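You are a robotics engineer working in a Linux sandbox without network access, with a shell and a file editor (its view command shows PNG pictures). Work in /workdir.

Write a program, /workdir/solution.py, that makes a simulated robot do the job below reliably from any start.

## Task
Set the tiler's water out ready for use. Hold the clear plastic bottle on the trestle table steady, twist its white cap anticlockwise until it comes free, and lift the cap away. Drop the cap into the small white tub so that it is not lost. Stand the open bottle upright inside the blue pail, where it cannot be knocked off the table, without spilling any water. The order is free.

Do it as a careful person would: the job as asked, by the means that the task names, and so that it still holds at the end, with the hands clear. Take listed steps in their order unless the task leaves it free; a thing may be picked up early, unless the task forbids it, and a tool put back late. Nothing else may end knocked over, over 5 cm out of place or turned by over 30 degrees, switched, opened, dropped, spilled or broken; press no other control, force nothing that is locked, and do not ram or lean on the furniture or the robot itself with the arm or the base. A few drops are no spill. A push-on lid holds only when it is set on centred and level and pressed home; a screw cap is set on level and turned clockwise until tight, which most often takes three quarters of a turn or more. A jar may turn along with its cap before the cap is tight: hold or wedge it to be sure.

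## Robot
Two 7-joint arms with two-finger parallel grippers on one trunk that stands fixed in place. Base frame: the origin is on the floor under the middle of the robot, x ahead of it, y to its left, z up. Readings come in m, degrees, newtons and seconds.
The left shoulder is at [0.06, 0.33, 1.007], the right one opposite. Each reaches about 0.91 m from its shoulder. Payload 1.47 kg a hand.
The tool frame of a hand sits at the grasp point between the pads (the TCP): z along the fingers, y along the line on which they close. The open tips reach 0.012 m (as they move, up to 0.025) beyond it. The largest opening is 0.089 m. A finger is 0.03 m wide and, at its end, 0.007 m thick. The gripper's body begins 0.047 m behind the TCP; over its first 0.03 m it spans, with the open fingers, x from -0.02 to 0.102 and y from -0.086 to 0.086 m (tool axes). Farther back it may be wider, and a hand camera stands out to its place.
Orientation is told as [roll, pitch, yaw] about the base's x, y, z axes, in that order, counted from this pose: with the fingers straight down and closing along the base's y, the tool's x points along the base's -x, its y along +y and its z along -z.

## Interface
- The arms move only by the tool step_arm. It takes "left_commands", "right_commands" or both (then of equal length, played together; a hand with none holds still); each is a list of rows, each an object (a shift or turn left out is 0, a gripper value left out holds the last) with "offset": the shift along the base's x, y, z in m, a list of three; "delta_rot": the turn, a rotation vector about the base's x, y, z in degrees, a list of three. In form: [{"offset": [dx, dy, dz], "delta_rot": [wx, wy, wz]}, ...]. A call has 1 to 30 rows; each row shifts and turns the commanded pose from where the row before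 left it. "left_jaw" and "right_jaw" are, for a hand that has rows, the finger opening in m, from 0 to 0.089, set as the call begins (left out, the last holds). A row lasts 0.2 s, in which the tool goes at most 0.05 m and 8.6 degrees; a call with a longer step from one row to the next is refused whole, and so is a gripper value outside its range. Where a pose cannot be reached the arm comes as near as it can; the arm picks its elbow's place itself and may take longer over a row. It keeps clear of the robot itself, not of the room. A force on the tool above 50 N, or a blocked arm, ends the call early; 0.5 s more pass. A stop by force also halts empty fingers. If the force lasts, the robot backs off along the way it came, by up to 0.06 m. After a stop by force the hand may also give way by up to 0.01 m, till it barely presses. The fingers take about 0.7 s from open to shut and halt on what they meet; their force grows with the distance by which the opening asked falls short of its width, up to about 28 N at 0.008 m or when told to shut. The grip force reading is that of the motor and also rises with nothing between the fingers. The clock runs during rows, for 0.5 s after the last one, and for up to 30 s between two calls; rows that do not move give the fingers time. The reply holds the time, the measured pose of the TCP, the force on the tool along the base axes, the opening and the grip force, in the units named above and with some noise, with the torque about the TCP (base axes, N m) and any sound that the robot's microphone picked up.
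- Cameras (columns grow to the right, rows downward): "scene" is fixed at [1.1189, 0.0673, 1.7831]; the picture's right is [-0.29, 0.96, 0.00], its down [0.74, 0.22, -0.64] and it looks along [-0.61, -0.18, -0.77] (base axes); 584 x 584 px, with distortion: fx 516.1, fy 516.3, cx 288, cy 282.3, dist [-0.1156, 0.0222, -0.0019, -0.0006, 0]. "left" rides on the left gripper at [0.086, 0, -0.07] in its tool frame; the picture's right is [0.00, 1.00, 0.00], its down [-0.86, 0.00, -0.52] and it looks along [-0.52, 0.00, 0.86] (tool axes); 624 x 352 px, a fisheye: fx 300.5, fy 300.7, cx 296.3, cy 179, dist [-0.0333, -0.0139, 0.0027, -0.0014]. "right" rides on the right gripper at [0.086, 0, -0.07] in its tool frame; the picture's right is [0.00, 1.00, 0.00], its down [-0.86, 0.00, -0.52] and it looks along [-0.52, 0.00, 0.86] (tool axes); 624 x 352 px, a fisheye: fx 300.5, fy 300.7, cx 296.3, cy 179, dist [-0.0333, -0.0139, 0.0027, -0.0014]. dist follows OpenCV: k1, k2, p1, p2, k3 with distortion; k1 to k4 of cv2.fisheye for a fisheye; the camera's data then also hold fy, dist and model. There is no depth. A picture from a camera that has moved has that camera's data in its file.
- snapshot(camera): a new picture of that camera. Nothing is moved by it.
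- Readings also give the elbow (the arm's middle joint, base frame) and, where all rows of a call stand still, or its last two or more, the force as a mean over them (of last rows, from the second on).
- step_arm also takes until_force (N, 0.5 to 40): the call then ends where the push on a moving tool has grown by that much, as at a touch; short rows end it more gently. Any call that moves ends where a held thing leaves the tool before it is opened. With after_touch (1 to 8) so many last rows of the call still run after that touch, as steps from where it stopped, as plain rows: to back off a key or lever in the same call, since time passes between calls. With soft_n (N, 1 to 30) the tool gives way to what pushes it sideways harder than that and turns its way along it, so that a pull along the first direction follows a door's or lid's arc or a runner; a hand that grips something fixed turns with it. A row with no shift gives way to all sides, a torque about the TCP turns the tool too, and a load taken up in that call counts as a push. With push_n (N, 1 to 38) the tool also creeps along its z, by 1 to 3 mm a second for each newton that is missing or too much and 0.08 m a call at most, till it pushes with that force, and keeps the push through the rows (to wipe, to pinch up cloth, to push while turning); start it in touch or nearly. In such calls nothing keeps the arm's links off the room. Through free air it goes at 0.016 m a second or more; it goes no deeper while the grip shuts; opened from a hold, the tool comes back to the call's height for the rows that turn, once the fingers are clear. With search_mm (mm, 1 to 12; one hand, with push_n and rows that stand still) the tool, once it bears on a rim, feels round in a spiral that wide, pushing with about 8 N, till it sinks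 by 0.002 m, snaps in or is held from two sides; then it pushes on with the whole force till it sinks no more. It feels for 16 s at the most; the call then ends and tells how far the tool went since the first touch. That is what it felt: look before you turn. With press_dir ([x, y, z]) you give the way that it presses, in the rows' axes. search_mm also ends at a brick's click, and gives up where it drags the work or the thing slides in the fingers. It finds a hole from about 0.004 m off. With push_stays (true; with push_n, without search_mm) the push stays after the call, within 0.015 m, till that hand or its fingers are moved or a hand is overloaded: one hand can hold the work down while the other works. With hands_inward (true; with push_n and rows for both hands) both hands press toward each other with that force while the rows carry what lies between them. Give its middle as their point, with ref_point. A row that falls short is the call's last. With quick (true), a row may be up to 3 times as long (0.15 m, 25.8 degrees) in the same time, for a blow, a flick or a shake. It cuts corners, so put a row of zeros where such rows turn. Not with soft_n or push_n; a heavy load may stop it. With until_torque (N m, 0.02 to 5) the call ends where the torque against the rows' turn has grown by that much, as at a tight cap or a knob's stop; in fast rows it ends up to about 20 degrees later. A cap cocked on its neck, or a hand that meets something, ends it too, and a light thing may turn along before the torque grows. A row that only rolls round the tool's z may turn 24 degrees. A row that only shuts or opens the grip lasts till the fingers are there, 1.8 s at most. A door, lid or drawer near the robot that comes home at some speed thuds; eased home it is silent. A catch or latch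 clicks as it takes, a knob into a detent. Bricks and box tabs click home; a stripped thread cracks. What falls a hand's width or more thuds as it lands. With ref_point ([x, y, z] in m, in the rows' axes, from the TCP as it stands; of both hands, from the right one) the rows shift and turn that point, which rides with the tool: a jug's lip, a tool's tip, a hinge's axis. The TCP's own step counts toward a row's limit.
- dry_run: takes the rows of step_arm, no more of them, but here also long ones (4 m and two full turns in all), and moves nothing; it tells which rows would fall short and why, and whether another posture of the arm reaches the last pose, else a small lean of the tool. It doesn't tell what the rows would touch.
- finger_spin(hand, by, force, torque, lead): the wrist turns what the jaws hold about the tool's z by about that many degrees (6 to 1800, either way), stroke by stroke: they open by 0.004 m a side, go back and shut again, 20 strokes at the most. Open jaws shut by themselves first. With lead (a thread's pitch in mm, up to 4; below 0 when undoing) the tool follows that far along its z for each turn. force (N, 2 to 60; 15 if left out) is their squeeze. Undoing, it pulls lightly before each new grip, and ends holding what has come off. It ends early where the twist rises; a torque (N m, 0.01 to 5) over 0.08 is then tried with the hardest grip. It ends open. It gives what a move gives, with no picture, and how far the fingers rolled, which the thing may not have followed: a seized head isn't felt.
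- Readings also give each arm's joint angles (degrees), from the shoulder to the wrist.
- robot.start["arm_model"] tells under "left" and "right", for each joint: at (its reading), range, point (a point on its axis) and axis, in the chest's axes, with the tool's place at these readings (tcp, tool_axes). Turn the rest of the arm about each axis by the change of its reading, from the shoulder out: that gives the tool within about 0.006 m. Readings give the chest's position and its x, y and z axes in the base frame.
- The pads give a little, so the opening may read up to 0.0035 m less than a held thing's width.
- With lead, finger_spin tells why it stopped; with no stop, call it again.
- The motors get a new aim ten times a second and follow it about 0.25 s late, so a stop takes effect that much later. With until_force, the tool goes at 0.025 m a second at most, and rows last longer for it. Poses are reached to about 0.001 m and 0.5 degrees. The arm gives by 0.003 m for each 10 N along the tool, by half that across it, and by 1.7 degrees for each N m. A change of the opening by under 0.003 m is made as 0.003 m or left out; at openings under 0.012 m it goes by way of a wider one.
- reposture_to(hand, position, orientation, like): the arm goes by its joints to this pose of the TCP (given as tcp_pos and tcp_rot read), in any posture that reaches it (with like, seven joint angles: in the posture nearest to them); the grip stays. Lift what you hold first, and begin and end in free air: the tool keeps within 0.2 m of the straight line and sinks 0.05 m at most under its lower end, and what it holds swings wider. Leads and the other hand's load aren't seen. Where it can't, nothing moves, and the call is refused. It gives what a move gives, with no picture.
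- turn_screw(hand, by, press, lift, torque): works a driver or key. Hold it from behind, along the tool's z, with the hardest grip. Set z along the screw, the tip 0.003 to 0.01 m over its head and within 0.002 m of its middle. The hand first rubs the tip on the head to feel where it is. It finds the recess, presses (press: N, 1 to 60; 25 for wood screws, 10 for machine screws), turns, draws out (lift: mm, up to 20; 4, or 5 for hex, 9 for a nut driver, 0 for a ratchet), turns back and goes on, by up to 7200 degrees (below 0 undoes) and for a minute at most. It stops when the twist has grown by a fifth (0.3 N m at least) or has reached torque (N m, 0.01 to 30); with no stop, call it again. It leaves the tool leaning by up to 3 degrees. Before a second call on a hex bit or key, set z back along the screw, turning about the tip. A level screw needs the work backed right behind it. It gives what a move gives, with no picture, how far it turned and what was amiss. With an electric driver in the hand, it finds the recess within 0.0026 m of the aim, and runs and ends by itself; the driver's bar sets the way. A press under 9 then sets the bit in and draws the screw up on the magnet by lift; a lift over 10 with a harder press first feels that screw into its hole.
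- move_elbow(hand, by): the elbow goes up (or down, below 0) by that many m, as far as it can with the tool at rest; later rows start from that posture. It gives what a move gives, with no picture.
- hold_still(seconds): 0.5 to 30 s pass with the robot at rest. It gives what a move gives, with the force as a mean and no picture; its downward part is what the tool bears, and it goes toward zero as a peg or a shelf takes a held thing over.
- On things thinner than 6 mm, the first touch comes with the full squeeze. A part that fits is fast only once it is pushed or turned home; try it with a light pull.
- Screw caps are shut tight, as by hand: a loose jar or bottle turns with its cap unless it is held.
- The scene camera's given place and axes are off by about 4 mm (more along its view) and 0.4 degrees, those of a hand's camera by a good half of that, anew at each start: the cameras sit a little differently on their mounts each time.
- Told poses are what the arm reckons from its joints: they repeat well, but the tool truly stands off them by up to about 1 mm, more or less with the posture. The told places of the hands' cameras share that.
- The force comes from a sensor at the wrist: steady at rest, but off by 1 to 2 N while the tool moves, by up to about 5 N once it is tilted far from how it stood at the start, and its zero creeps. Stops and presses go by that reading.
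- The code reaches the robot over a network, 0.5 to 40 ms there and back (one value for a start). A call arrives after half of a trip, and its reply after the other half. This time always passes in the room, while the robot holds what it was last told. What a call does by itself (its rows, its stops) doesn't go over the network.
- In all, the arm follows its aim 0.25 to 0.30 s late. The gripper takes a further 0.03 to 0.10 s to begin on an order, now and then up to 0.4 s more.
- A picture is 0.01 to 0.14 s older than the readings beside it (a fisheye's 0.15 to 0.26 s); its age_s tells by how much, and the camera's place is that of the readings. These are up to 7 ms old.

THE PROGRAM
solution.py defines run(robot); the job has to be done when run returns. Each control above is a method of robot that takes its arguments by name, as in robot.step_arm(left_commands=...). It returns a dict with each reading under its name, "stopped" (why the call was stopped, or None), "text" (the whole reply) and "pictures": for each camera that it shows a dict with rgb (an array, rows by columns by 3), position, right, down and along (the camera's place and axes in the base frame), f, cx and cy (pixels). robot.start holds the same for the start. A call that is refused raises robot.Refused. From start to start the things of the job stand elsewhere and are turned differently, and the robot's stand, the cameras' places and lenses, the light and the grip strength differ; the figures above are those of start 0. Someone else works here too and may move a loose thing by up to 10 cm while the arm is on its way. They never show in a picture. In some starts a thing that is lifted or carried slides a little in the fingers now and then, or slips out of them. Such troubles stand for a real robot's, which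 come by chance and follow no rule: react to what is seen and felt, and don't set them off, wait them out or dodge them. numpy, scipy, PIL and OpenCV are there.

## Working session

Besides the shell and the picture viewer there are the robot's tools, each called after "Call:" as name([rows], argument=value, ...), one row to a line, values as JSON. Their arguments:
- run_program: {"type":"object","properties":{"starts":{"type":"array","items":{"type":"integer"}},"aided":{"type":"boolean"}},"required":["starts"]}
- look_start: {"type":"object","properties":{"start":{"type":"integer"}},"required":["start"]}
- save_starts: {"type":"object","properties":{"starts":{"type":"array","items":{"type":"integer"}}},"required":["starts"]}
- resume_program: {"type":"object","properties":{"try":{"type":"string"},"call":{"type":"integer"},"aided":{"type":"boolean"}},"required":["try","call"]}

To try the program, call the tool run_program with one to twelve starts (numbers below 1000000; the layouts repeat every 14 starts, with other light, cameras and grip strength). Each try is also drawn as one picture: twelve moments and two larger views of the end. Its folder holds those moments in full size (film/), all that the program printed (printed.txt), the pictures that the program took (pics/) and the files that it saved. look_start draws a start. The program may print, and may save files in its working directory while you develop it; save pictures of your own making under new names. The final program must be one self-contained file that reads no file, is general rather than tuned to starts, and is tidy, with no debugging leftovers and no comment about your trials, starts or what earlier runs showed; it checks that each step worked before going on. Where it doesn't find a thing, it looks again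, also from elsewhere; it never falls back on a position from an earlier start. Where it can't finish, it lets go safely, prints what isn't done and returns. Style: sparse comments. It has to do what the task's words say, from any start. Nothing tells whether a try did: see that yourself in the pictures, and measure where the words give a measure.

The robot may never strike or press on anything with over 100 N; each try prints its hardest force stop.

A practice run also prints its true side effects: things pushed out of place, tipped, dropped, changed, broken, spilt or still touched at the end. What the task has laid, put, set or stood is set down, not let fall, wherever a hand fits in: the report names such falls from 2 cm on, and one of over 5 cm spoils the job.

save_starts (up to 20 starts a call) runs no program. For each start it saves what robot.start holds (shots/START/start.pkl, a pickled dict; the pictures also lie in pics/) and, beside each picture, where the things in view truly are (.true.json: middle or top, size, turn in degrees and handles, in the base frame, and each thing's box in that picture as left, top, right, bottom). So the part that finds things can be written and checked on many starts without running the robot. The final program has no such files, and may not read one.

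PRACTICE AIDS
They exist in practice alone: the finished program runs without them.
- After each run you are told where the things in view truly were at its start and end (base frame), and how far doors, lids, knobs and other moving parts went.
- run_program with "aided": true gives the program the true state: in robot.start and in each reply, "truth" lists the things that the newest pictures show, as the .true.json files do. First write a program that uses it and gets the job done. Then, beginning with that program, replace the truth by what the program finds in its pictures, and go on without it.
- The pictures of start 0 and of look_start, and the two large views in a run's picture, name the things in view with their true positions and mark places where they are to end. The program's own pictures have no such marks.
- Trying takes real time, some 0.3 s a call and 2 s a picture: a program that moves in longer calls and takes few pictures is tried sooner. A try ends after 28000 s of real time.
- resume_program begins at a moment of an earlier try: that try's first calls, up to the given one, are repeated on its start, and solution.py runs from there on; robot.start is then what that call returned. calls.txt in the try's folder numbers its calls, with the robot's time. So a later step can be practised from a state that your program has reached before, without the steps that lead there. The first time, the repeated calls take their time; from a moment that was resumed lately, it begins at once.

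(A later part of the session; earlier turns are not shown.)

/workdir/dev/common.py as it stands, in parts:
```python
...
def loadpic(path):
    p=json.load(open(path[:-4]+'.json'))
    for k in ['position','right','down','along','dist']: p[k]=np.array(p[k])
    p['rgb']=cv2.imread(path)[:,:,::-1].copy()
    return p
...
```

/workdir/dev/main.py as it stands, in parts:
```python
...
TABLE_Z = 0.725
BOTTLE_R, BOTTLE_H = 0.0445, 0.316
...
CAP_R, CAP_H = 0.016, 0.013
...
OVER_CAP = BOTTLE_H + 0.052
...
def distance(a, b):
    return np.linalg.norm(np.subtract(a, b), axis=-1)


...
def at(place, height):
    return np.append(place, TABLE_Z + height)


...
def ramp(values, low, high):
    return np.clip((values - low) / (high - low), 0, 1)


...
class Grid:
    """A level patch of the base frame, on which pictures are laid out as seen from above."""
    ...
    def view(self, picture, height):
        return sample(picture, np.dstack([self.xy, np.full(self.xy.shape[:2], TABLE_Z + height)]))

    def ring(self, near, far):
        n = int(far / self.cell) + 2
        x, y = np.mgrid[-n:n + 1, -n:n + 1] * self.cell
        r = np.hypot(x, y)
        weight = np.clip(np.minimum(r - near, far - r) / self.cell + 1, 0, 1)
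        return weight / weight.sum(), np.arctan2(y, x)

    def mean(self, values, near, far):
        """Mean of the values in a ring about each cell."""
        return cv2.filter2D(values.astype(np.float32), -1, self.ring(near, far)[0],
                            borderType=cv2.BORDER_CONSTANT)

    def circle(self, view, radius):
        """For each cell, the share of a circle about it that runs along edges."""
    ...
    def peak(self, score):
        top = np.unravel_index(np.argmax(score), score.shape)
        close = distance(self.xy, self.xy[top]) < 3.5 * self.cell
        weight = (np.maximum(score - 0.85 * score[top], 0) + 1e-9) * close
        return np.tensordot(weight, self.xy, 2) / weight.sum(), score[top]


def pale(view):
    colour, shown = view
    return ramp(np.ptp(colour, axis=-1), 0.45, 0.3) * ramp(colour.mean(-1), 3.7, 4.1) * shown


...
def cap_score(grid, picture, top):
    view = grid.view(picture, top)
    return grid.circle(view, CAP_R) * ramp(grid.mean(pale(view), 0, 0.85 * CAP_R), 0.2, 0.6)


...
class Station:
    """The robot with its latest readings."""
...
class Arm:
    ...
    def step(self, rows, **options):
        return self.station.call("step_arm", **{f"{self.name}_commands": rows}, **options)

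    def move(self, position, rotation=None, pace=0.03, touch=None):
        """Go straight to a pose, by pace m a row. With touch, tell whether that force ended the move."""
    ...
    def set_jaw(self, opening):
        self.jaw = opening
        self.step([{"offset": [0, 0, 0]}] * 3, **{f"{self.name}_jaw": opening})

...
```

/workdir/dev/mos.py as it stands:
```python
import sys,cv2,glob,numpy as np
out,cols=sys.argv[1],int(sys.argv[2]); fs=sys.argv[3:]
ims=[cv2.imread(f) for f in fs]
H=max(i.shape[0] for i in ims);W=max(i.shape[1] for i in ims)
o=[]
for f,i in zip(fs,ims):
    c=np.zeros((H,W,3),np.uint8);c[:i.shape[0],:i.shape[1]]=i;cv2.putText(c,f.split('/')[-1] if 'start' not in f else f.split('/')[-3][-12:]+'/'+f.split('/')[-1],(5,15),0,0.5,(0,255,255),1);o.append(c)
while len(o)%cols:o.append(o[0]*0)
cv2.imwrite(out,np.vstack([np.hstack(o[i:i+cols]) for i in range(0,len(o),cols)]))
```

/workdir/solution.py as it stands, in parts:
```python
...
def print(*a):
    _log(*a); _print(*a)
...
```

```bash
cd /workdir; for s in 10 12 26; do echo == $s; grep -B1 -E "finger_spin|unscrew  r.*g2[0-9]" runs/015_start$s/log.txt | grep -E "TRUE lid|finger_spin|g2[0-9]\.[0-9] q" | cut -c1-260; done; sed -n 1,400p runs/015_start12/calls.txt | grep -n finger_spin; sed -n '/finger_spin/,+0p' runs/015_start8/calls.txt; grep -B12 "cap slipped" runs/015_start8/log.txt | cut -c1-200;  sed -n 40,50p runs/015_start8/calls.txt
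```

```text
== 10
      TRUE lid [0.622, -0.077, 1.035] -> [0.622, -0.076, 1.045] tilt 0
#70 t=111.5 unscrew finger_spin r [0.6217, -0.0759, 1.0572] [0.0, -0.3, -10.3] F[-0.1, 0.3, -0.2] w0.0325 g28.2 q[28, 31, -6, 60, 3, 89, -147] | F[-2.6, 0.6, -6.0] g14.0 STOP it has come off its thread and is still held
      TRUE lid [0.622, -0.076, 1.045] -> [0.622, -0.076, 1.071] tilt 0
#71 t=113.5 unscrew  r [0.6217, -0.0759, 1.0823] [0.0, -0.3, -10.3] F[0.0, 0.2, 0.0] w0.0325 g28.4 q[27, 33, -5, 52, 3, 95, -147] | F[-2.6, 0.5, -5.9] g13.7
#101 t=179.8 unscrew finger_spin r [0.62, -0.0731, 1.0487] [0.0, 0.0, -162.9] F[0.2, 0.1, 0.4] w0.0479 g0.1 q[43, 34, -31, 61, 16, 89, -1] | F[-2.5, 1.4, -3.0] g12.2 STOP it turns too hard, or the strokes slip, at about 0.89 N m
#125 t=236.7 unscrew finger_spin r [0.6192, -0.0729, 1.0501] [-0.2, 0.1, -162.0] F[0.0, 0.1, 0.1] w0.0479 g0.1 q[39, 32, -24, 62, 12, 88, 0] | F[-1.4, 1.3, -2.7] g14.4 STOP it turns too hard, or the strokes slip, at about 0.87 N m
#149 t=294.1 unscrew finger_spin r [0.6184, -0.0728, 1.049] [0.2, 0.0, -162.7] F[-0.2, 0.2, 0.3] w0.0479 g0.1 q[37, 31, -20, 62, 10, 88, 2] | F[-1.6, 0.9, -2.4] g14.4 STOP it turns too hard, or the strokes slip, at about 0.85 N m
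#173 t=350.5 unscrew finger_spin r [0.6176, -0.0735, 1.0479] [-0.1, -0.2, -111.3] F[-0.2, 0.3, 0.0] w0.0479 g0.0 q[30, 30, -8, 63, 4, 88, -46] | F[-1.4, 1.5, -1.8] g12.4 STOP it turns too hard, or the strokes slip, at about 0.95 N m
#196 t=408.2 unscrew finger_spin r [0.6166, -0.0734, 1.0552] [-0.2, 0.0, -2.0] F[-0.2, 0.4, -0.1] w0.0318 g28.3 q[17, 31, 13, 61, -7, 89, -150] | F[-2.3, 1.9, -0.5] g12.8 STOP it has come off its thread and is still held
      TRUE lid [0.617, -0.073, 1.043] -> [0.617, -0.074, 1.071] tilt 0
#197 t=410.1 unscrew  r [0.6163, -0.0734, 1.0828] [-0.2, 0.0, -1.9] F[0.0, 0.1, -0.5] w0.0318 g28.1 q[18, 33, 13, 53, -7, 95, -150] | F[-2.5, 1.8, -0.1] g12.4
== 12
      TRUE lid [0.591, -0.022, 1.035] -> [0.591, -0.023, 1.044] tilt 0
#44 t=85.9 unscrew finger_spin r [0.5913, -0.0228, 1.0576] [0.4, 0.3, 5.1] F[0.0, -0.2, -0.5] w0.0323 g28.1 q[28, 31, 4, 60, -1, 89, -154] | F[1.3, 0.0, -4.8] g14.4 STOP it has come off its thread and is still held
      TRUE lid [0.591, -0.023, 1.044] -> [0.591, -0.022, 1.069] tilt 0
#45 t=87.9 unscrew  r [0.5915, -0.0225, 1.0824] [0.4, 0.3, 5.1] F[0.3, 0.0, -0.2] w0.0323 g27.6 q[28, 33, 4, 53, -2, 95, -154] | F[1.4, -0.1, -5.0] g14.5
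#75 t=153.2 unscrew finger_spin r [0.592, -0.0199, 1.0496] [0.0, 0.3, -156.4] F[0.3, 0.0, -0.3] w0.0483 g0.0 q[43, 32, -20, 62, 10, 88, 1] | F[1.4, 0.6, -2.6] g12.8 STOP it turns too hard, or the strokes slip, at about 0.92 N m
      TRUE lid [0.59, -0.021, 1.038] -> [0.591, -0.021, 1.044] tilt 1
#99 t=204.2 unscrew finger_spin r [0.5895, -0.0209, 1.0547] [-0.3, -0.1, 5.3] F[-0.2, 0.0, -0.2] w0.0323 g27.7 q[25, 30, 9, 62, -5, 88, -153] | F[1.5, -0.9, -2.8] g12.3 STOP it has come off its thread and is still held
      TRUE lid [0.591, -0.021, 1.044] -> [0.592, -0.02, 1.073] tilt 1
#100 t=206.3 unscrew  r [0.5899, -0.0205, 1.0837] [-0.3, -0.2, 5.3] F[0.6, -0.2, 0.0] w0.0323 g27.4 q[26, 33, 9, 53, -5, 95, -153] | F[0.8, -0.4, -3.0] g13.2
== 26
      TRUE lid [0.597, -0.026, 1.035] -> [0.597, -0.027, 1.046] tilt 1
#61 t=106.9 unscrew finger_spin r [0.5965, -0.0266, 1.0581] [0.2, -0.1, -5.2] F[0.0, 0.0, -0.2] w0.0324 g27.6 q[32, 31, -4, 60, 2, 89, -146] | F[-0.7, 0.8, -0.3] g13.9 STOP it has come off its thread and is still held
      TRUE lid [0.597, -0.027, 1.046] -> [0.597, -0.026, 1.07] tilt 1
#62 t=108.9 unscrew  r [0.5967, -0.0262, 1.0822] [0.2, -0.1, -5.2] F[0.1, -0.1, -0.4] w0.0324 g27.5 q[32, 33, -4, 52, 2, 95, -146] | F[-0.7, 0.8, -0.2] g14.5
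#92 t=192.8 unscrew finger_spin r [0.593, -0.0233, 1.053] [0.0, 0.2, -154.8] F[-0.1, 0.1, -0.1] w0.0483 g0.1 q[40, 31, -17, 61, 9, 88, 0] | F[-0.8, 1.9, -0.1] g12.9 STOP the twist at the wrist rose to the torque asked for
#116 t=249.9 unscrew finger_spin r [0.5927, -0.0238, 1.0493] [-0.1, 0.4, -157.0] F[0.2, 0.3, -0.2] w0.0483 g0.0 q[37, 30, -12, 63, 6, 87, 4] | F[-0.2, 1.7, -0.3] g12.7 STOP the twist at the wrist rose to the torque asked for
#140 t=307.1 unscrew finger_spin r [0.5929, -0.0236, 1.05] [-0.1, 0.3, -157.8] F[-0.1, 0.0, -0.2] w0.0483 g0.1 q[35, 30, -8, 62, 4, 87, 6] | F[-0.4, 1.7, 0.2] g13.5 STOP the twist at the wrist rose to the torque asked for
#164 t=363.9 unscrew finger_spin r [0.5928, -0.0228, 1.049] [-0.2, -0.1, -122.1] F[0.0, 0.1, -0.7] w0.0481 g0.1 q[31, 31, -2, 62, 1, 88, -28] | F[-0.3, 1.4, 0.0] g13.6 STOP it turns too hard, or the strokes slip, at about 0.94 N m
#187 t=420.2 unscrew finger_spin r [0.594, -0.0221, 1.0501] [-0.1, 0.6, -131.4] F[0.0, 0.0, -0.4] w0.0483 g0.1 q[33, 30, -5, 62, 3, 87, -20] | F[-0.1, 1.2, -0.4] g13.6 STOP the twist at the wrist rose to the torque asked for
#210 t=476.7 unscrew finger_spin r [0.5941, -0.0229, 1.0487] [-0.1, 0.1, -131.1] F[0.2, -0.3, -0.4] w0.0481 g0.0 q[35, 31, -8, 62, 4, 88, -21] | F[-0.5, 1.1, 0.2] g12.9 STOP the twist at the wrist rose to the torque asked for
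#233 t=531.8 unscrew finger_spin r [0.591, -0.023, 1.0494] [-0.2, -0.6, -157.4] F[0.2, 0.0, -0.7] w0.0483 g0.1 q[39, 31, -14, 61, 8, 89, 4] | F[-1.0, 0.9, -0.4] g13.5 STOP the twist at the wrist rose to the torque asked for
      TRUE lid [0.592, -0.023, 1.038] -> [0.594, -0.023, 1.044] tilt 0
#257 t=583.3 unscrew finger_spin r [0.5924, -0.0232, 1.0558] [-0.2, 0.0, 4.8] F[-0.3, 0.2, -0.4] w0.0324 g27.7 q[21, 31, 15, 60, -8, 89, -151] | F[-0.2, -0.5, 0.1] g12.3 STOP it has come off its thread and is still held
      TRUE lid [0.594, -0.023, 1.044] -> [0.594, -0.023, 1.071] tilt 0
#258 t=585.2 unscrew  r [0.5921, -0.023, 1.0828] [-0.3, 0.0, 4.8] F[0.1, 0.0, -0.6] w0.0324 g27.9 q[22, 34, 15, 52, -8, 95, -151] | F[-0.9, -0.5, -0.3] g12.6
44:44 85.9 s finger_spin
76:76 153.2 s finger_spin
100:100 204.2 s finger_spin
39 75.0 s finger_spin
71 170.4 s finger_spin
96 229.9 s finger_spin
120 283.5 s finger_spin
144 339.5 s finger_spin
168 394.1 s finger_spin
192 449.5 s finger_spin
215 502.9 s finger_spin
239 558.4 s finger_spin
263 615.8 s finger_spin
#33 t=37.0 unscrew>cap_on_bottle  r [0.5967, -0.1633, 1.0938] [0.1, 0.0, -97.7] F[0.3, -0.1, 0.5] w0.0888 g0.0 q[62, 33, -70, 71, 31, 95, -83] | F[-2.0, 0.0, 3.5] g14.6
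  #35 snap right
    see cap [ 0.5989 -0.1598] max [0.81] err [-2.1  0.2]
#36 t=39.6 unscrew  r [0.5965, -0.1631, 1.0937] [0.1, 0.0, -97.6] F[0.4, -0.2, 0.5] w0.06 g0.0 q[62, 33, -69, 71, 31, 95, -83] | F[-1.9, -0.1, 3.3] g14.3
#37 t=40.4 unscrew  r [0.5998, -0.1603, 1.0702] [0.0, 0.0, -97.6] F[0.3, 0.0, 0.4] w0.06 g0.0 q[64, 33, -69, 75, 31, 91, -83] | F[-1.9, -0.2, 3.6] g14.2
#38 t=41.9 unscrew  r [0.5991, -0.1603, 1.049] [0.1, 0.0, -97.5] F[0.1, 0.3, 0.4] w0.06 g0.0 q[66, 34, -70, 79, 32, 88, -84] | F[-1.8, -0.2, 3.5] g14.1
      TRUE lid [0.601, -0.16, 1.035] -> [0.599, -0.16, 1.045] tilt 0
#39 t=75.0 unscrew finger_spin r [0.5987, -0.16, 1.0578] [0.1, 0.0, -17.8] F[0.2, -0.1, 0.2] w0.0324 g27.8 q[34, 19, -21, 79, 7, 83, -149] | F[-0.5, -0.4, 0.4] g13.8 STOP it has come off its thread an
      TRUE lid [0.599, -0.16, 1.045] -> [0.599, -0.16, 1.07] tilt 0
#40 t=77.0 unscrew  r [0.5986, -0.1602, 1.0829] [0.1, 0.0, -17.8] F[-0.1, 0.1, 0.0] w0.0324 g27.6 q[33, 19, -20, 74, 7, 88, -149] | F[-0.3, -0.7, 0.4] g14.0
      TRUE lid [0.599, -0.16, 1.07] -> [0.6, -0.16, 1.038] tilt 0
#41 t=79.7 drop_cap  r [0.5985, -0.1603, 1.0829] [0.1, 0.0, -17.8] F[0.0, 0.0, 0.0] w0.0 g16.2 q[33, 19, -20, 74, 7, 88, -149] | F[-0.3, -0.6, 0.4] g14.1 STOP the held thing left the tool
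Setback: the cap slipped from the fingers.
40 77.0 s step_arm
41 78.1 s step_arm
42 79.7 s step_arm
43 81.2 s step_arm
44 83.7 s step_arm
45 85.2 s step_arm
46 85.2 s snapshot
47 86.2 s hold_still
48 86.3 s snapshot
49 87.0 s step_arm
50 88.0 s hold_still
```

```bash
cd /workdir; for s in 2 6 7 9 8 12; do echo $s; ls runs/015_start$s/pics/*right.png | head -16 | xargs -n1 basename | tr '\n' ' '; echo; done
```

```text
2
000_right.png 004_right.png 015_right.png 032_right.png 044_right.png 047_right.png 068_right.png 072_right.png 075_right.png 080_right.png 084_right.png 087_right.png 101_right.png 121_right.png 140_right.png 159_right.png 
6
000_right.png 004_right.png 015_right.png 032_right.png 045_right.png 063_right.png 073_right.png 077_right.png 096_right.png 100_right.png 103_right.png 108_right.png 111_right.png 115_right.png 132_right.png 134_right.png 
7
000_right.png 004_right.png 015_right.png 034_right.png 043_right.png 047_right.png 068_right.png 072_right.png 076_right.png 085_right.png 103_right.png 106_right.png 110_right.png 
9
000_right.png 004_right.png 015_right.png 034_right.png 037_right.png 041_right.png 061_right.png 065_right.png 069_right.png 078_right.png 082_right.png 100_right.png 103_right.png 107_right.png 
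8
000_right.png 004_right.png 015_right.png 033_right.png 037_right.png 040_right.png 059_right.png 063_right.png 067_right.png 072_right.png 075_right.png 079_right.png 098_right.png 100_right.png 103_right.png 107_right.png 
12
000_right.png 004_right.png 015_right.png 032_right.png 044_right.png 047_right.png 066_right.png 070_right.png 073_right.png 078_right.png 081_right.png 085_right.png 103_right.png 105_right.png 108_right.png 112_right.png 
```

```bash
cd /workdir; python - <<'E'
import cv2,numpy as np
fs=['015_start2/pics/044_right','015_start2/pics/047_right','015_start2/pics/072_right','015_start2/pics/075_right','015_start12/pics/070_right','015_start12/pics/073_right','015_start9/pics/065_right','015_start9/pics/069_right']
o=[]
for f in fs:
    i=cv2.imread(f'runs/{f}.png')[90:290,200:400]; i=cv2.resize(i,None,fx=2,fy=2,interpolation=cv2.INTER_CUBIC); cv2.putText(i,f[4:],(3,12),0,0.45,(0,255,255),1); o.append(i)
cv2.imwrite('pics/m1.png',np.vstack([np.hstack(o[:4]),np.hstack(o[4:])]))
E
```

```text
(no output)
```

View /workdir/pics/m1.png

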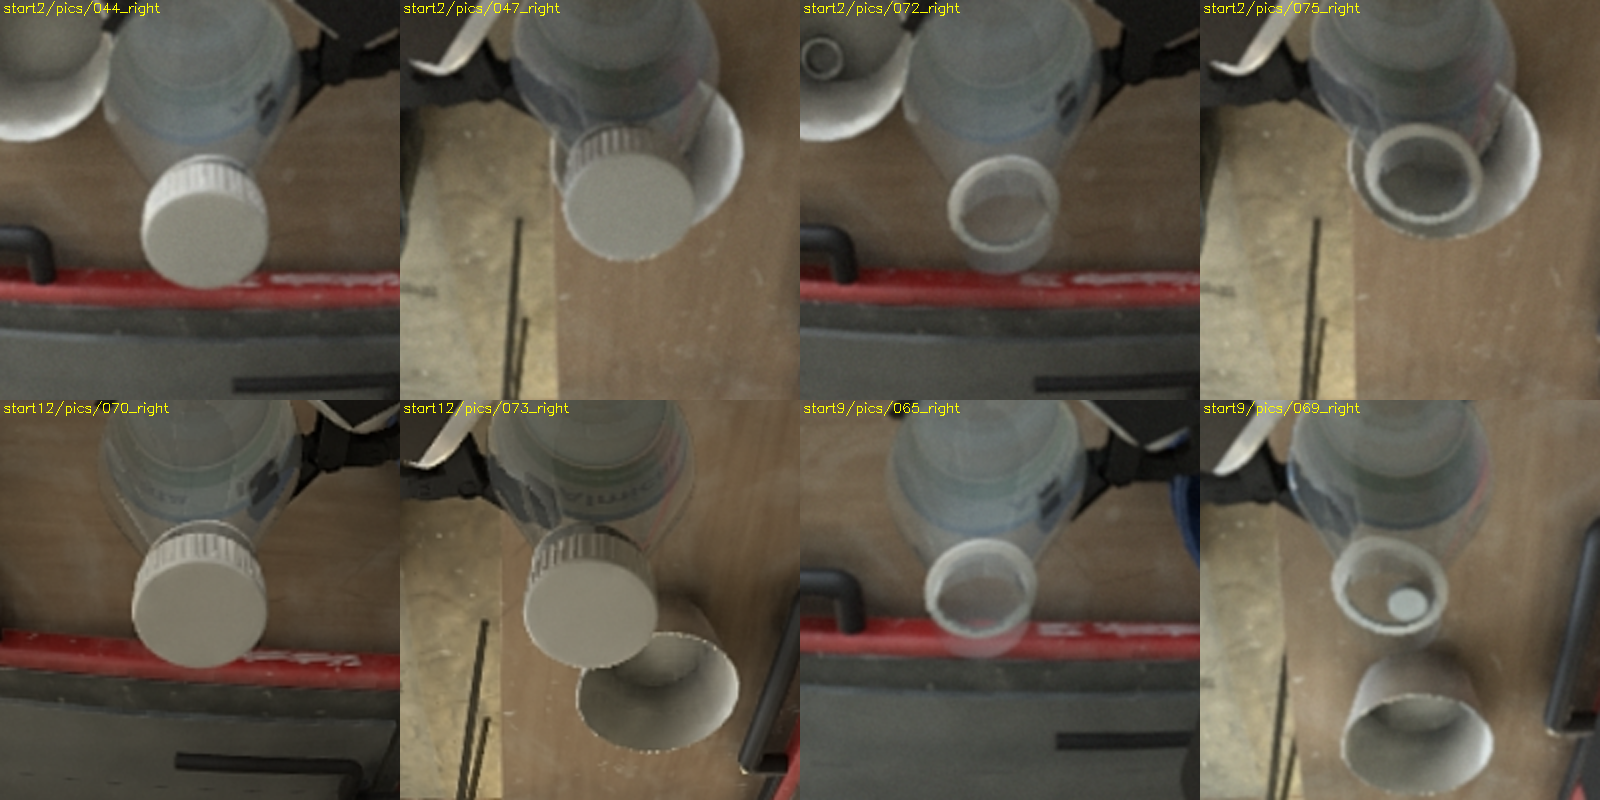

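```bash
cd /workdir/dev; cat > e9.py <<'E'

def run(robot):
    st = Station(robot); R = st.right
    def show(tag):
        r = st.readings
        t = [x for x in r.get("truth", []) if x["name"] == "lid"]
        print(tag, r["right_tcp_pos"], r["right_tcp_rot"], "F", r["right_contact_force"], "T", r["right_torque"], "w", r["right_width"], r["right_grip_force"], r["stopped"] and r["stopped"][:80], r.get("heard"), t and (t[0]["centre"], t[0].get("turn"), t[0].get("tilt")))
    show("start")
    cap = np.array([0.6, -0.16])
    R.set_jaw(0.06); R.move(at(cap, BOTTLE_H + 0.03)); R.move(at(cap, BOTTLE_H + 0.007), pace=0.005, touch=4); show("down")
    R.set_jaw(0); show("shut")
    for i in range(8):
        R.step([{"offset": [0, 0, 0.001]}] * 2 + [{"offset": [0, 0, 0]}] * 2); show(f"up{i}")
        if abs(st.readings["right_contact_force"][2]) > 8: break
E
cat main.py e9.py > ../solution.py
```

```text
(no output)
```

Call:
resume_program(try="015_start8", call=43, aided=true)

```text
start 8: the program ran to its end; ended at 97 s after 12 calls; force stops 0; side effects: bottle a is still touched; bottle a/cap is still touched; picture: runs/016_start8/film.png
truly, at the start (base frame, m): water bottle middle [0.598, -0.16, 0.881], turned -61.0 degrees; lid middle [0.598, -0.16, 1.035], turned -61.0 degrees; batch tub middle [0.639, -0.361, 0.763], turned -106.0 degrees; mixing pail middle [0.638, 0.183, 0.79], turned 54.0 degrees
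truly, at the end (base frame, m): water bottle middle [0.6, -0.16, 0.882], turned -59.0 degrees; lid middle [0.6, -0.159, 1.054], turned 15.0 degrees; batch tub middle [0.639, -0.361, 0.763], turned -106.0 degrees; mixing pail middle [0.638, 0.183, 0.79], turned 54.0 degrees; marked tile middle [0.99, -0.157, 0.775], turned -90.0 degrees; tile cutter middle [0.956, -0.24, 0.808], turned -90.0 degrees; breaker lever middle [0.953, 0.096, 0.81], turned to -0.0 degrees (shut 0.0, open 9.0)
truly, parts that move: breaker lever turns from 0 (shut) to 9 (open) degrees: -0 at the start, -0 to -0 on the way, -0 at the end
start [0.5986, -0.1603, 1.0827] [0.1, 0.0, -17.8] F [-0.1, 0.0, 0.0] T [0.01, -0.03, 0.01] w 0.0504 0.0 None None ([0.6, -0.16, 1.038], None, 0)
down [0.6, -0.1592, 1.0477] [0.1, 0.1, -17.8] F [0.1, 0.4, 0.6] T [-0.06, 0.01, 0.02] w 0.0604 0.1 None None ([0.6, -0.16, 1.038], None, 0)
shut [0.5999, -0.16, 1.0479] [0.0, 0.0, -17.9] F [-0.3, -0.5, 0.3] T [-0.03, -0.01, 0.02] w 0.0319 27.5 None None ([0.6, -0.16, 1.038], None, 0)
up0 [0.5998, -0.1601, 1.0479] [0.0, 0.0, -17.9] F [-0.1, -0.3, -2.2] T [-0.02, -0.01, 0.02] w 0.0319 27.7 None None ([0.6, -0.16, 1.038], None, 0)
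up1 [0.6006, -0.1595, 1.0513] [0.1, 0.0, -17.9] F [0.2, 0.2, 0.1] T [-0.04, 0.02, 0.01] w 0.0319 28.1 None None ([0.6, -0.159, 1.042], None, 0)
up2 [0.6001, -0.1595, 1.0536] [0.1, 0.0, -17.9] F [0.2, 0.1, 0.3] T [-0.02, 0.03, 0.0] w 0.0319 27.9 None None ([0.6, -0.159, 1.044], None, 0)
up3 [0.6002, -0.1594, 1.0557] [0.1, 0.0, -17.9] F [0.4, 0.2, 0.0] T [-0.03, 0.05, 0.0] w 0.0319 27.4 None None ([0.6, -0.159, 1.046], None, 0)
up4 [0.6001, -0.1594, 1.0578] [0.1, 0.0, -17.9] F [0.2, 0.0, 0.1] T [0.0, 0.03, 0.0] w 0.0319 27.5 None None ([0.6, -0.159, 1.048], None, 0)
up5 [0.6, -0.1596, 1.0599] [0.1, 0.0, -17.9] F [0.2, 0.2, 0.2] T [-0.04, 0.02, 0.01] w 0.0319 28.0 None None ([0.6, -0.159, 1.05], None, 0)
up6 [0.6, -0.1593, 1.0618] [0.1, 0.0, -17.9] F [0.0, 0.1, 0.1] T [-0.01, 0.0, 0.0] w 0.0319 27.4 None None ([0.6, -0.159, 1.052], None, 0)
up7 [0.6002, -0.1595, 1.0639] [0.1, 0.0, -17.9] F [-0.1, 0.1, 0.1] T [-0.02, -0.02, 0.01] w 0.0319 27.6 None None ([0.6, -0.159, 1.054], None, 0)
```

```bash
cd /workdir/dev; cat > t11.py <<'E'
from common import loadpic
from main import *
import glob,re,json
rows=[]
for d in sorted(glob.glob('../runs/01[45]_*')):
    for f in sorted(glob.glob(d+'/pics/*_right.png')):
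        p=loadpic(f)
        if abs(p['position'][2]-(TABLE_Z+OVER_CAP+0.07))>0.004 or abs(p['along'][2]+0.86)>0.02: continue
        a=p['along'][:2]/np.linalg.norm(p['along'][:2]); c=p['position'][:2]+0.086*a
        g=Grid(c,0.018+CAP_R+0.004,0.0007)
        s=cap_score(g,p,BOTTLE_H)*(np.abs(g.xy-c)<=0.018).all(-1)
        pl,sc=g.peak(s); k=np.unravel_index(np.argmax(s),s.shape)
        col,_=g.view(p,BOTTLE_H); v=col.mean(-1)
        out=[]
        for r in (0.75,):
            sd=np.sqrt(np.maximum(g.mean((v-4.5)**2,0,r*CAP_R)-g.mean(v-4.5,0,r*CAP_R)**2,0))[k]; out.append(sd)
        rows.append((sc,out[0],f[8:]))
rows.sort()
for r in rows: 
    if r[0]<0.62: print('%.2f %.3f %s'%r)
A=np.array([r[:2] for r in rows if r[0]>=0.62]); print(len(A),A.min(0),A.max(0),np.percentile(A[:,1],[50,90,99]))
E
python t11.py
```

```text
0.38 0.162 015_start6/pics/141_right.png
0.39 0.155 015_start6/pics/103_right.png
0.39 0.302 015_start7/pics/072_right.png
0.41 0.168 015_start6/pics/115_right.png
0.41 0.157 015_start9/pics/065_right.png
0.46 0.181 015_start9/pics/069_right.png
0.48 0.279 015_start7/pics/076_right.png
0.48 0.098 015_start6/pics/137_right.png
0.49 0.128 015_start2/pics/084_right.png
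0.49 0.093 015_start6/pics/111_right.png
0.50 0.096 015_start2/pics/072_right.png
0.51 0.092 015_start6/pics/100_right.png
0.52 0.276 015_start2/pics/075_right.png
0.54 0.256 015_start2/pics/087_right.png
0.61 0.018 015_start26/pics/233_right.png
95 [0.62599385 0.00425586] [0.8911129  0.02018336] [0.0116294  0.01672332 0.01939418]
```

```bash
cd /workdir; ls runs/015_start7/pics/*.png | tail -5; ls runs/015_start9/pics/*.png | tail -5; python dev/mos.py pics/m1.png 3 $(ls runs/015_start7/pics/*.png | tail -5 | head -3) $(ls runs/015_start9/pics/*.png | tail -5 | head -3)
```

```text
runs/015_start7/pics/098_scene.png
runs/015_start7/pics/100_left.png
runs/015_start7/pics/103_right.png
runs/015_start7/pics/106_right.png
runs/015_start7/pics/110_right.png
runs/015_start9/pics/095_scene.png
runs/015_start9/pics/097_left.png
runs/015_start9/pics/100_right.png
runs/015_start9/pics/103_right.png
runs/015_start9/pics/107_right.png
```

View /workdir/pics/m1.png

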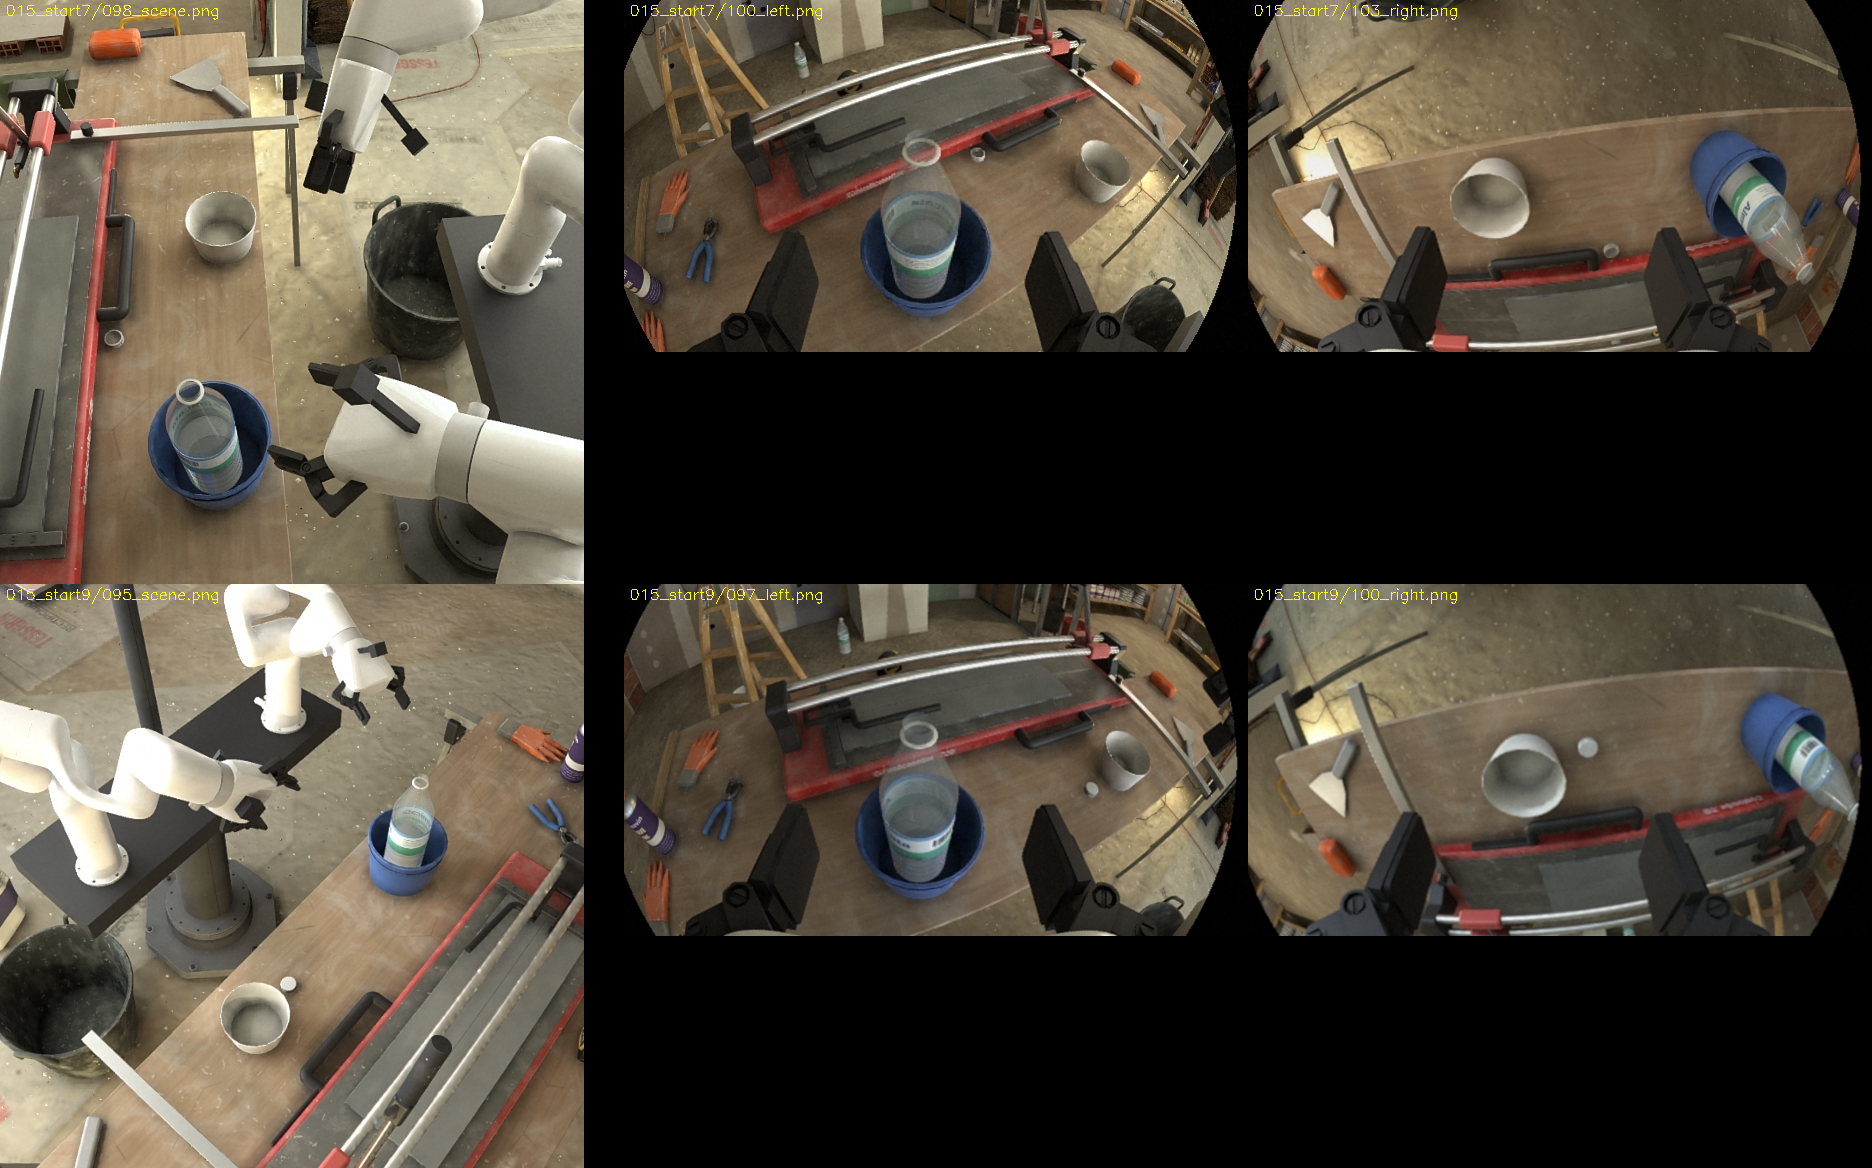

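```bash
cd /workdir/dev; cat > t12.py <<'E'
from common import loadpic
from main import *
import glob
def both(grid,p):
    colour, shown = view = grid.view(p, CAP_H)
    white = colour.min(-1)
    rim = grid.mean(white, 0.5*CAP_R, 0.9*CAP_R)
    around = maximum_filter(grid.mean(np.where(shown,white,6),0,0.003), footprint=grid.ring(1.8 * CAP_R, 1.8 * CAP_R)[0] > 0)
    return grid.circle(view,CAP_R)*ramp(rim-around,-0.1,0.15)*ramp(grid.mean(pale(view),0,0.85*CAP_R),0.2,0.6)
def both2(grid,p):
    colour, shown = view = grid.view(p, CAP_H)
    white = colour.min(-1)
    c = grid.mean(white, 0, 0.9*CAP_R)-grid.mean(white, 1.3*CAP_R, 1.9*CAP_R)
    return grid.circle(view,CAP_R)*ramp(c,0.05,0.3)*ramp(grid.mean(pale(view),0,0.85*CAP_R),0.2,0.6)
cases={7:((0.812,-0.248),slice(-5,None)),9:((0.593,-0.276),slice(-5,None)),6:((0.646,-0.185),None)}
for s,(c,sl) in cases.items():
    fs=sorted(glob.glob(f'../runs/015_start{s}/pics/*.png'))
    fs=fs[sl] if sl else [f for f in fs if 92<=int(f.split('/')[-1][:3])<=97]
    for f in fs:
        p=loadpic(f); g=Grid((0.65,-0.05),(0.3,0.65),0.002); d=distance(g.xy,c)
        o=f[8:]
        for name,fn in (('blob',loose_cap_score),('circ',partial(cap_score,top=CAP_H)),('both',both),('both2',both2)):
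            sc=fn(g,p); pl,t=g.peak(sc*(d<0.025)); pf,fa=g.peak(sc*(d>0.04)*(np.abs(g.xy-(0.65,-0.05))<=(0.25,0.6)).all(-1))
            o+=f' | {name} {t:.2f} e{distance(pl,c)*1000:.0f} fp {fa:.2f}'
        print(o)
E
python t12.py
```

```text
015_start7/pics/098_scene.png | blob 0.07 e16 fp 0.08 | circ 0.78 e13 fp 0.83 | both 0.19 e10 fp 0.17 | both2 0.75 e12 fp 0.49
015_start7/pics/100_left.png | blob 0.28 e15 fp 0.07 | circ 0.72 e5 fp 0.45 | both 0.63 e10 fp 0.16 | both2 0.71 e4 fp 0.33
015_start7/pics/103_right.png | blob 0.29 e17 fp 0.10 | circ 0.68 e2 fp 0.43 | both 0.64 e14 fp 0.23 | both2 0.68 e2 fp 0.37
015_start7/pics/106_right.png | blob 0.25 e16 fp 0.16 | circ 0.75 e2 fp 0.48 | both 0.70 e12 fp 0.22 | both2 0.75 e2 fp 0.38
015_start7/pics/110_right.png | blob 0.30 e17 fp 0.13 | circ 0.79 e2 fp 0.38 | both 0.74 e13 fp 0.15 | both2 0.79 e2 fp 0.28
015_start9/pics/095_scene.png | blob 0.29 e15 fp 0.17 | circ 0.94 e6 fp 0.69 | both 0.52 e11 fp 0.22 | both2 0.94 e6 fp 0.41
015_start9/pics/097_left.png | blob 0.53 e3 fp 0.18 | circ 0.90 e3 fp 0.48 | both 0.90 e3 fp 0.14 | both2 0.90 e3 fp 0.38
015_start9/pics/100_right.png | blob 0.63 e11 fp 0.22 | circ 0.88 e10 fp 0.48 | both 0.88 e10 fp 0.25 | both2 0.88 e10 fp 0.37
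015_start9/pics/103_right.png | blob 0.59 e13 fp 0.15 | circ 0.87 e11 fp 0.53 | both 0.87 e11 fp 0.21 | both2 0.87 e11 fp 0.33
015_start9/pics/107_right.png | blob 0.61 e14 fp 0.17 | circ 0.86 e11 fp 0.39 | both 0.86 e11 fp 0.17 | both2 0.86 e11 fp 0.20
015_start6/pics/093_left.png | blob -0.00 e591 fp 0.12 | circ 0.23 e4 fp 0.46 | both 0.02 e20 fp 0.12 | both2 0.07 e22 fp 0.46
015_start6/pics/096_right.png | blob 0.63 e11 fp 0.05 | circ 0.79 e9 fp 0.62 | both 0.79 e9 fp 0.23 | both2 0.79 e9 fp 0.62
```

```bash
cd /workdir; grep -B6 -A3 -E "bottle slipped|did not rise" runs/015_start6/log.txt runs/015_start10/log.txt -h | cut -c1-260; grep -B12 "did not rise" runs/015_start10/log.txt | head -7 | cut -c1-260
```

```text
#24 t=25.8 take_bottle  l [0.6972, -0.0546, 0.9007] [-2.1, 82.1, 146.8] F[0.0, -0.6, 0.3] w0.0889 g0.1 q[31, 55, 1, 99, 0, -56, -1] | F[-0.1, 0.1, 0.3] g0.1
#26 t=28.8 take_bottle  l [0.6967, -0.0543, 0.9012] [1.0, 82.3, 149.9] F[-1.0, 0.5, 2.9] w0.0806 g11.5 q[30, 55, 1, 99, 0, -56, -1] | F[0.1, 0.2, 0.5] g0.0
  #28 snap right
    see tub [ 0.6968 -0.3548] max [0.87] err [-2.2 -0.8]
    see pail None max [0.03]
#29 t=31.1 bring_within_reach>shift_bottle>carry  l [0.6979, -0.0546, 0.9195] [1.1, 82.6, 150.0] F[-0.7, -2.2, 0.2] w0.0821 g0.7 q[30, 52, 1, 100, 0, -55, -1] | F[-0.1, -0.2, 0.3] g0.1
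Setback: the bottle slipped from the fingers.
#30 t=32.5 withdraw_left  l [0.6967, -0.0544, 0.9169] [1.1, 82.3, 149.9] F[-0.2, -0.3, 0.3] w0.0889 g0.0 q[30, 52, 1, 100, 0, -55, -1] | F[0.0, -0.2, 0.2] g0.0
#31 t=34.9 withdraw_left  l [0.6942, -0.0531, 0.9858] [1.1, 82.3, 149.9] F[0.2, -0.2, 0.4] w0.0889 g0.0 q[30, 42, 1, 105, 0, -50, -1] | F[0.0, -0.3, 0.2] g0.0
#32 t=36.5 withdraw_left  l [0.6194, -0.0069, 0.9996] [1.2, 82.3, 149.9] F[0.3, 0.1, -0.2] w0.0889 g0.0 q[30, 29, 2, 127, 0, -58, -1] | F[-0.2, -0.2, 0.3] g0.0
--
    see pail None max [0.11]
#30 t=32.2 bring_within_reach>shift_bottle>carry  l [0.6497, -0.0576, 0.9205] [0.4, 82.5, 147.2] F[-2.8, 0.9, 0.4] w0.0794 g14.0 q[38, 48, -6, 111, 0, -61, 5] | F[0.1, 0.1, 0.0] g0.1
#31 t=34.8 bring_within_reach>shift_bottle>carry>release_bottle>withdraw_left  l [0.6493, -0.0574, 0.9192] [1.0, 82.0, 147.8] F[-2.1, 0.4, -0.8] w0.0889 g0.2 q[38, 47, -6, 111, 0, -60, 5] | F[0.1, 0.0, 0.0] g0.1
#32 t=37.1 bring_within_reach>shift_bottle>carry>release_bottle>withdraw_left  l [0.6463, -0.0554, 0.9827] [1.0, 81.9, 147.8] F[-2.2, -0.1, -1.0] w0.0889 g0.1 q[38, 37, -6, 115, -1, -54, 4] | F[0.1, 0.2, -0.1] g0.0
#33 t=38.7 bring_within_reach>shift_bottle>carry>release_bottle>withdraw_left  l [0.5735, -0.008, 1.0008] [1.0, 82.0, 147.8] F[-2.3, 0.3, -1.0] w0.0889 g0.0 q[39, 24, -6, 136, 0, -62, 3] | F[-0.1, 0.2, 0.0] g0.0
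#34 t=40.0 bring_within_reach>shift_bottle>carry>release_bottle>withdraw_left  l [0.5324, 0.0193, 1.1087] [0.2, 70.0, 147.0] F[-1.8, 0.4, -0.6] w0.0889 g0.0 q[39, -9, -5, 143, 4, -24, -4] | F[0.2, 0.1, -0.2] g0.1
Setback: the bottle did not rise with the hand.
  #35 snap scene
  #37 snap left
#38 t=41.9 survey  r [0.4201, -0.3301, 1.12] [0.0, 0.2, -10.0] F[0.0, -0.2, -0.1] w0.0889 g0.0 q[52, -30, -37, 112, -17, 92, -152] | F[-2.0, 0.3, -0.9] g0.1
    see cap [ 0.6535 -0.0619] max [0.74] err [ 1.5 -1.9]
#24 t=25.9 take_bottle  l [0.6492, -0.0575, 0.9007] [0.4, 82.0, 147.1] F[-3.7, -1.0, 0.6] w0.0889 g0.0 q[38, 50, -6, 109, 0, -62, 5] | F[0.0, 0.2, -0.2] g0.1
#26 t=28.3 take_bottle  l [0.6489, -0.0573, 0.9012] [1.2, 82.2, 147.9] F[-4.1, -0.4, 1.7] w0.0815 g9.8 q[38, 50, -6, 110, 0, -62, 5] | F[0.0, 0.1, 0.1] g0.0
#27 t=29.4 take_bottle>firm_up  l [0.6491, -0.0571, 0.9013] [1.9, 82.2, 148.5] F[-4.6, 0.4, 2.2] w0.0801 g14.8 q[38, 50, -6, 110, 0, -62, 5] | F[0.0, 0.1, 0.1] g0.1
  #29 snap right
    see tub [ 0.6216 -0.2632] max [0.9] err [-1.4 -0.2]
    see pail None max [0.11]
```

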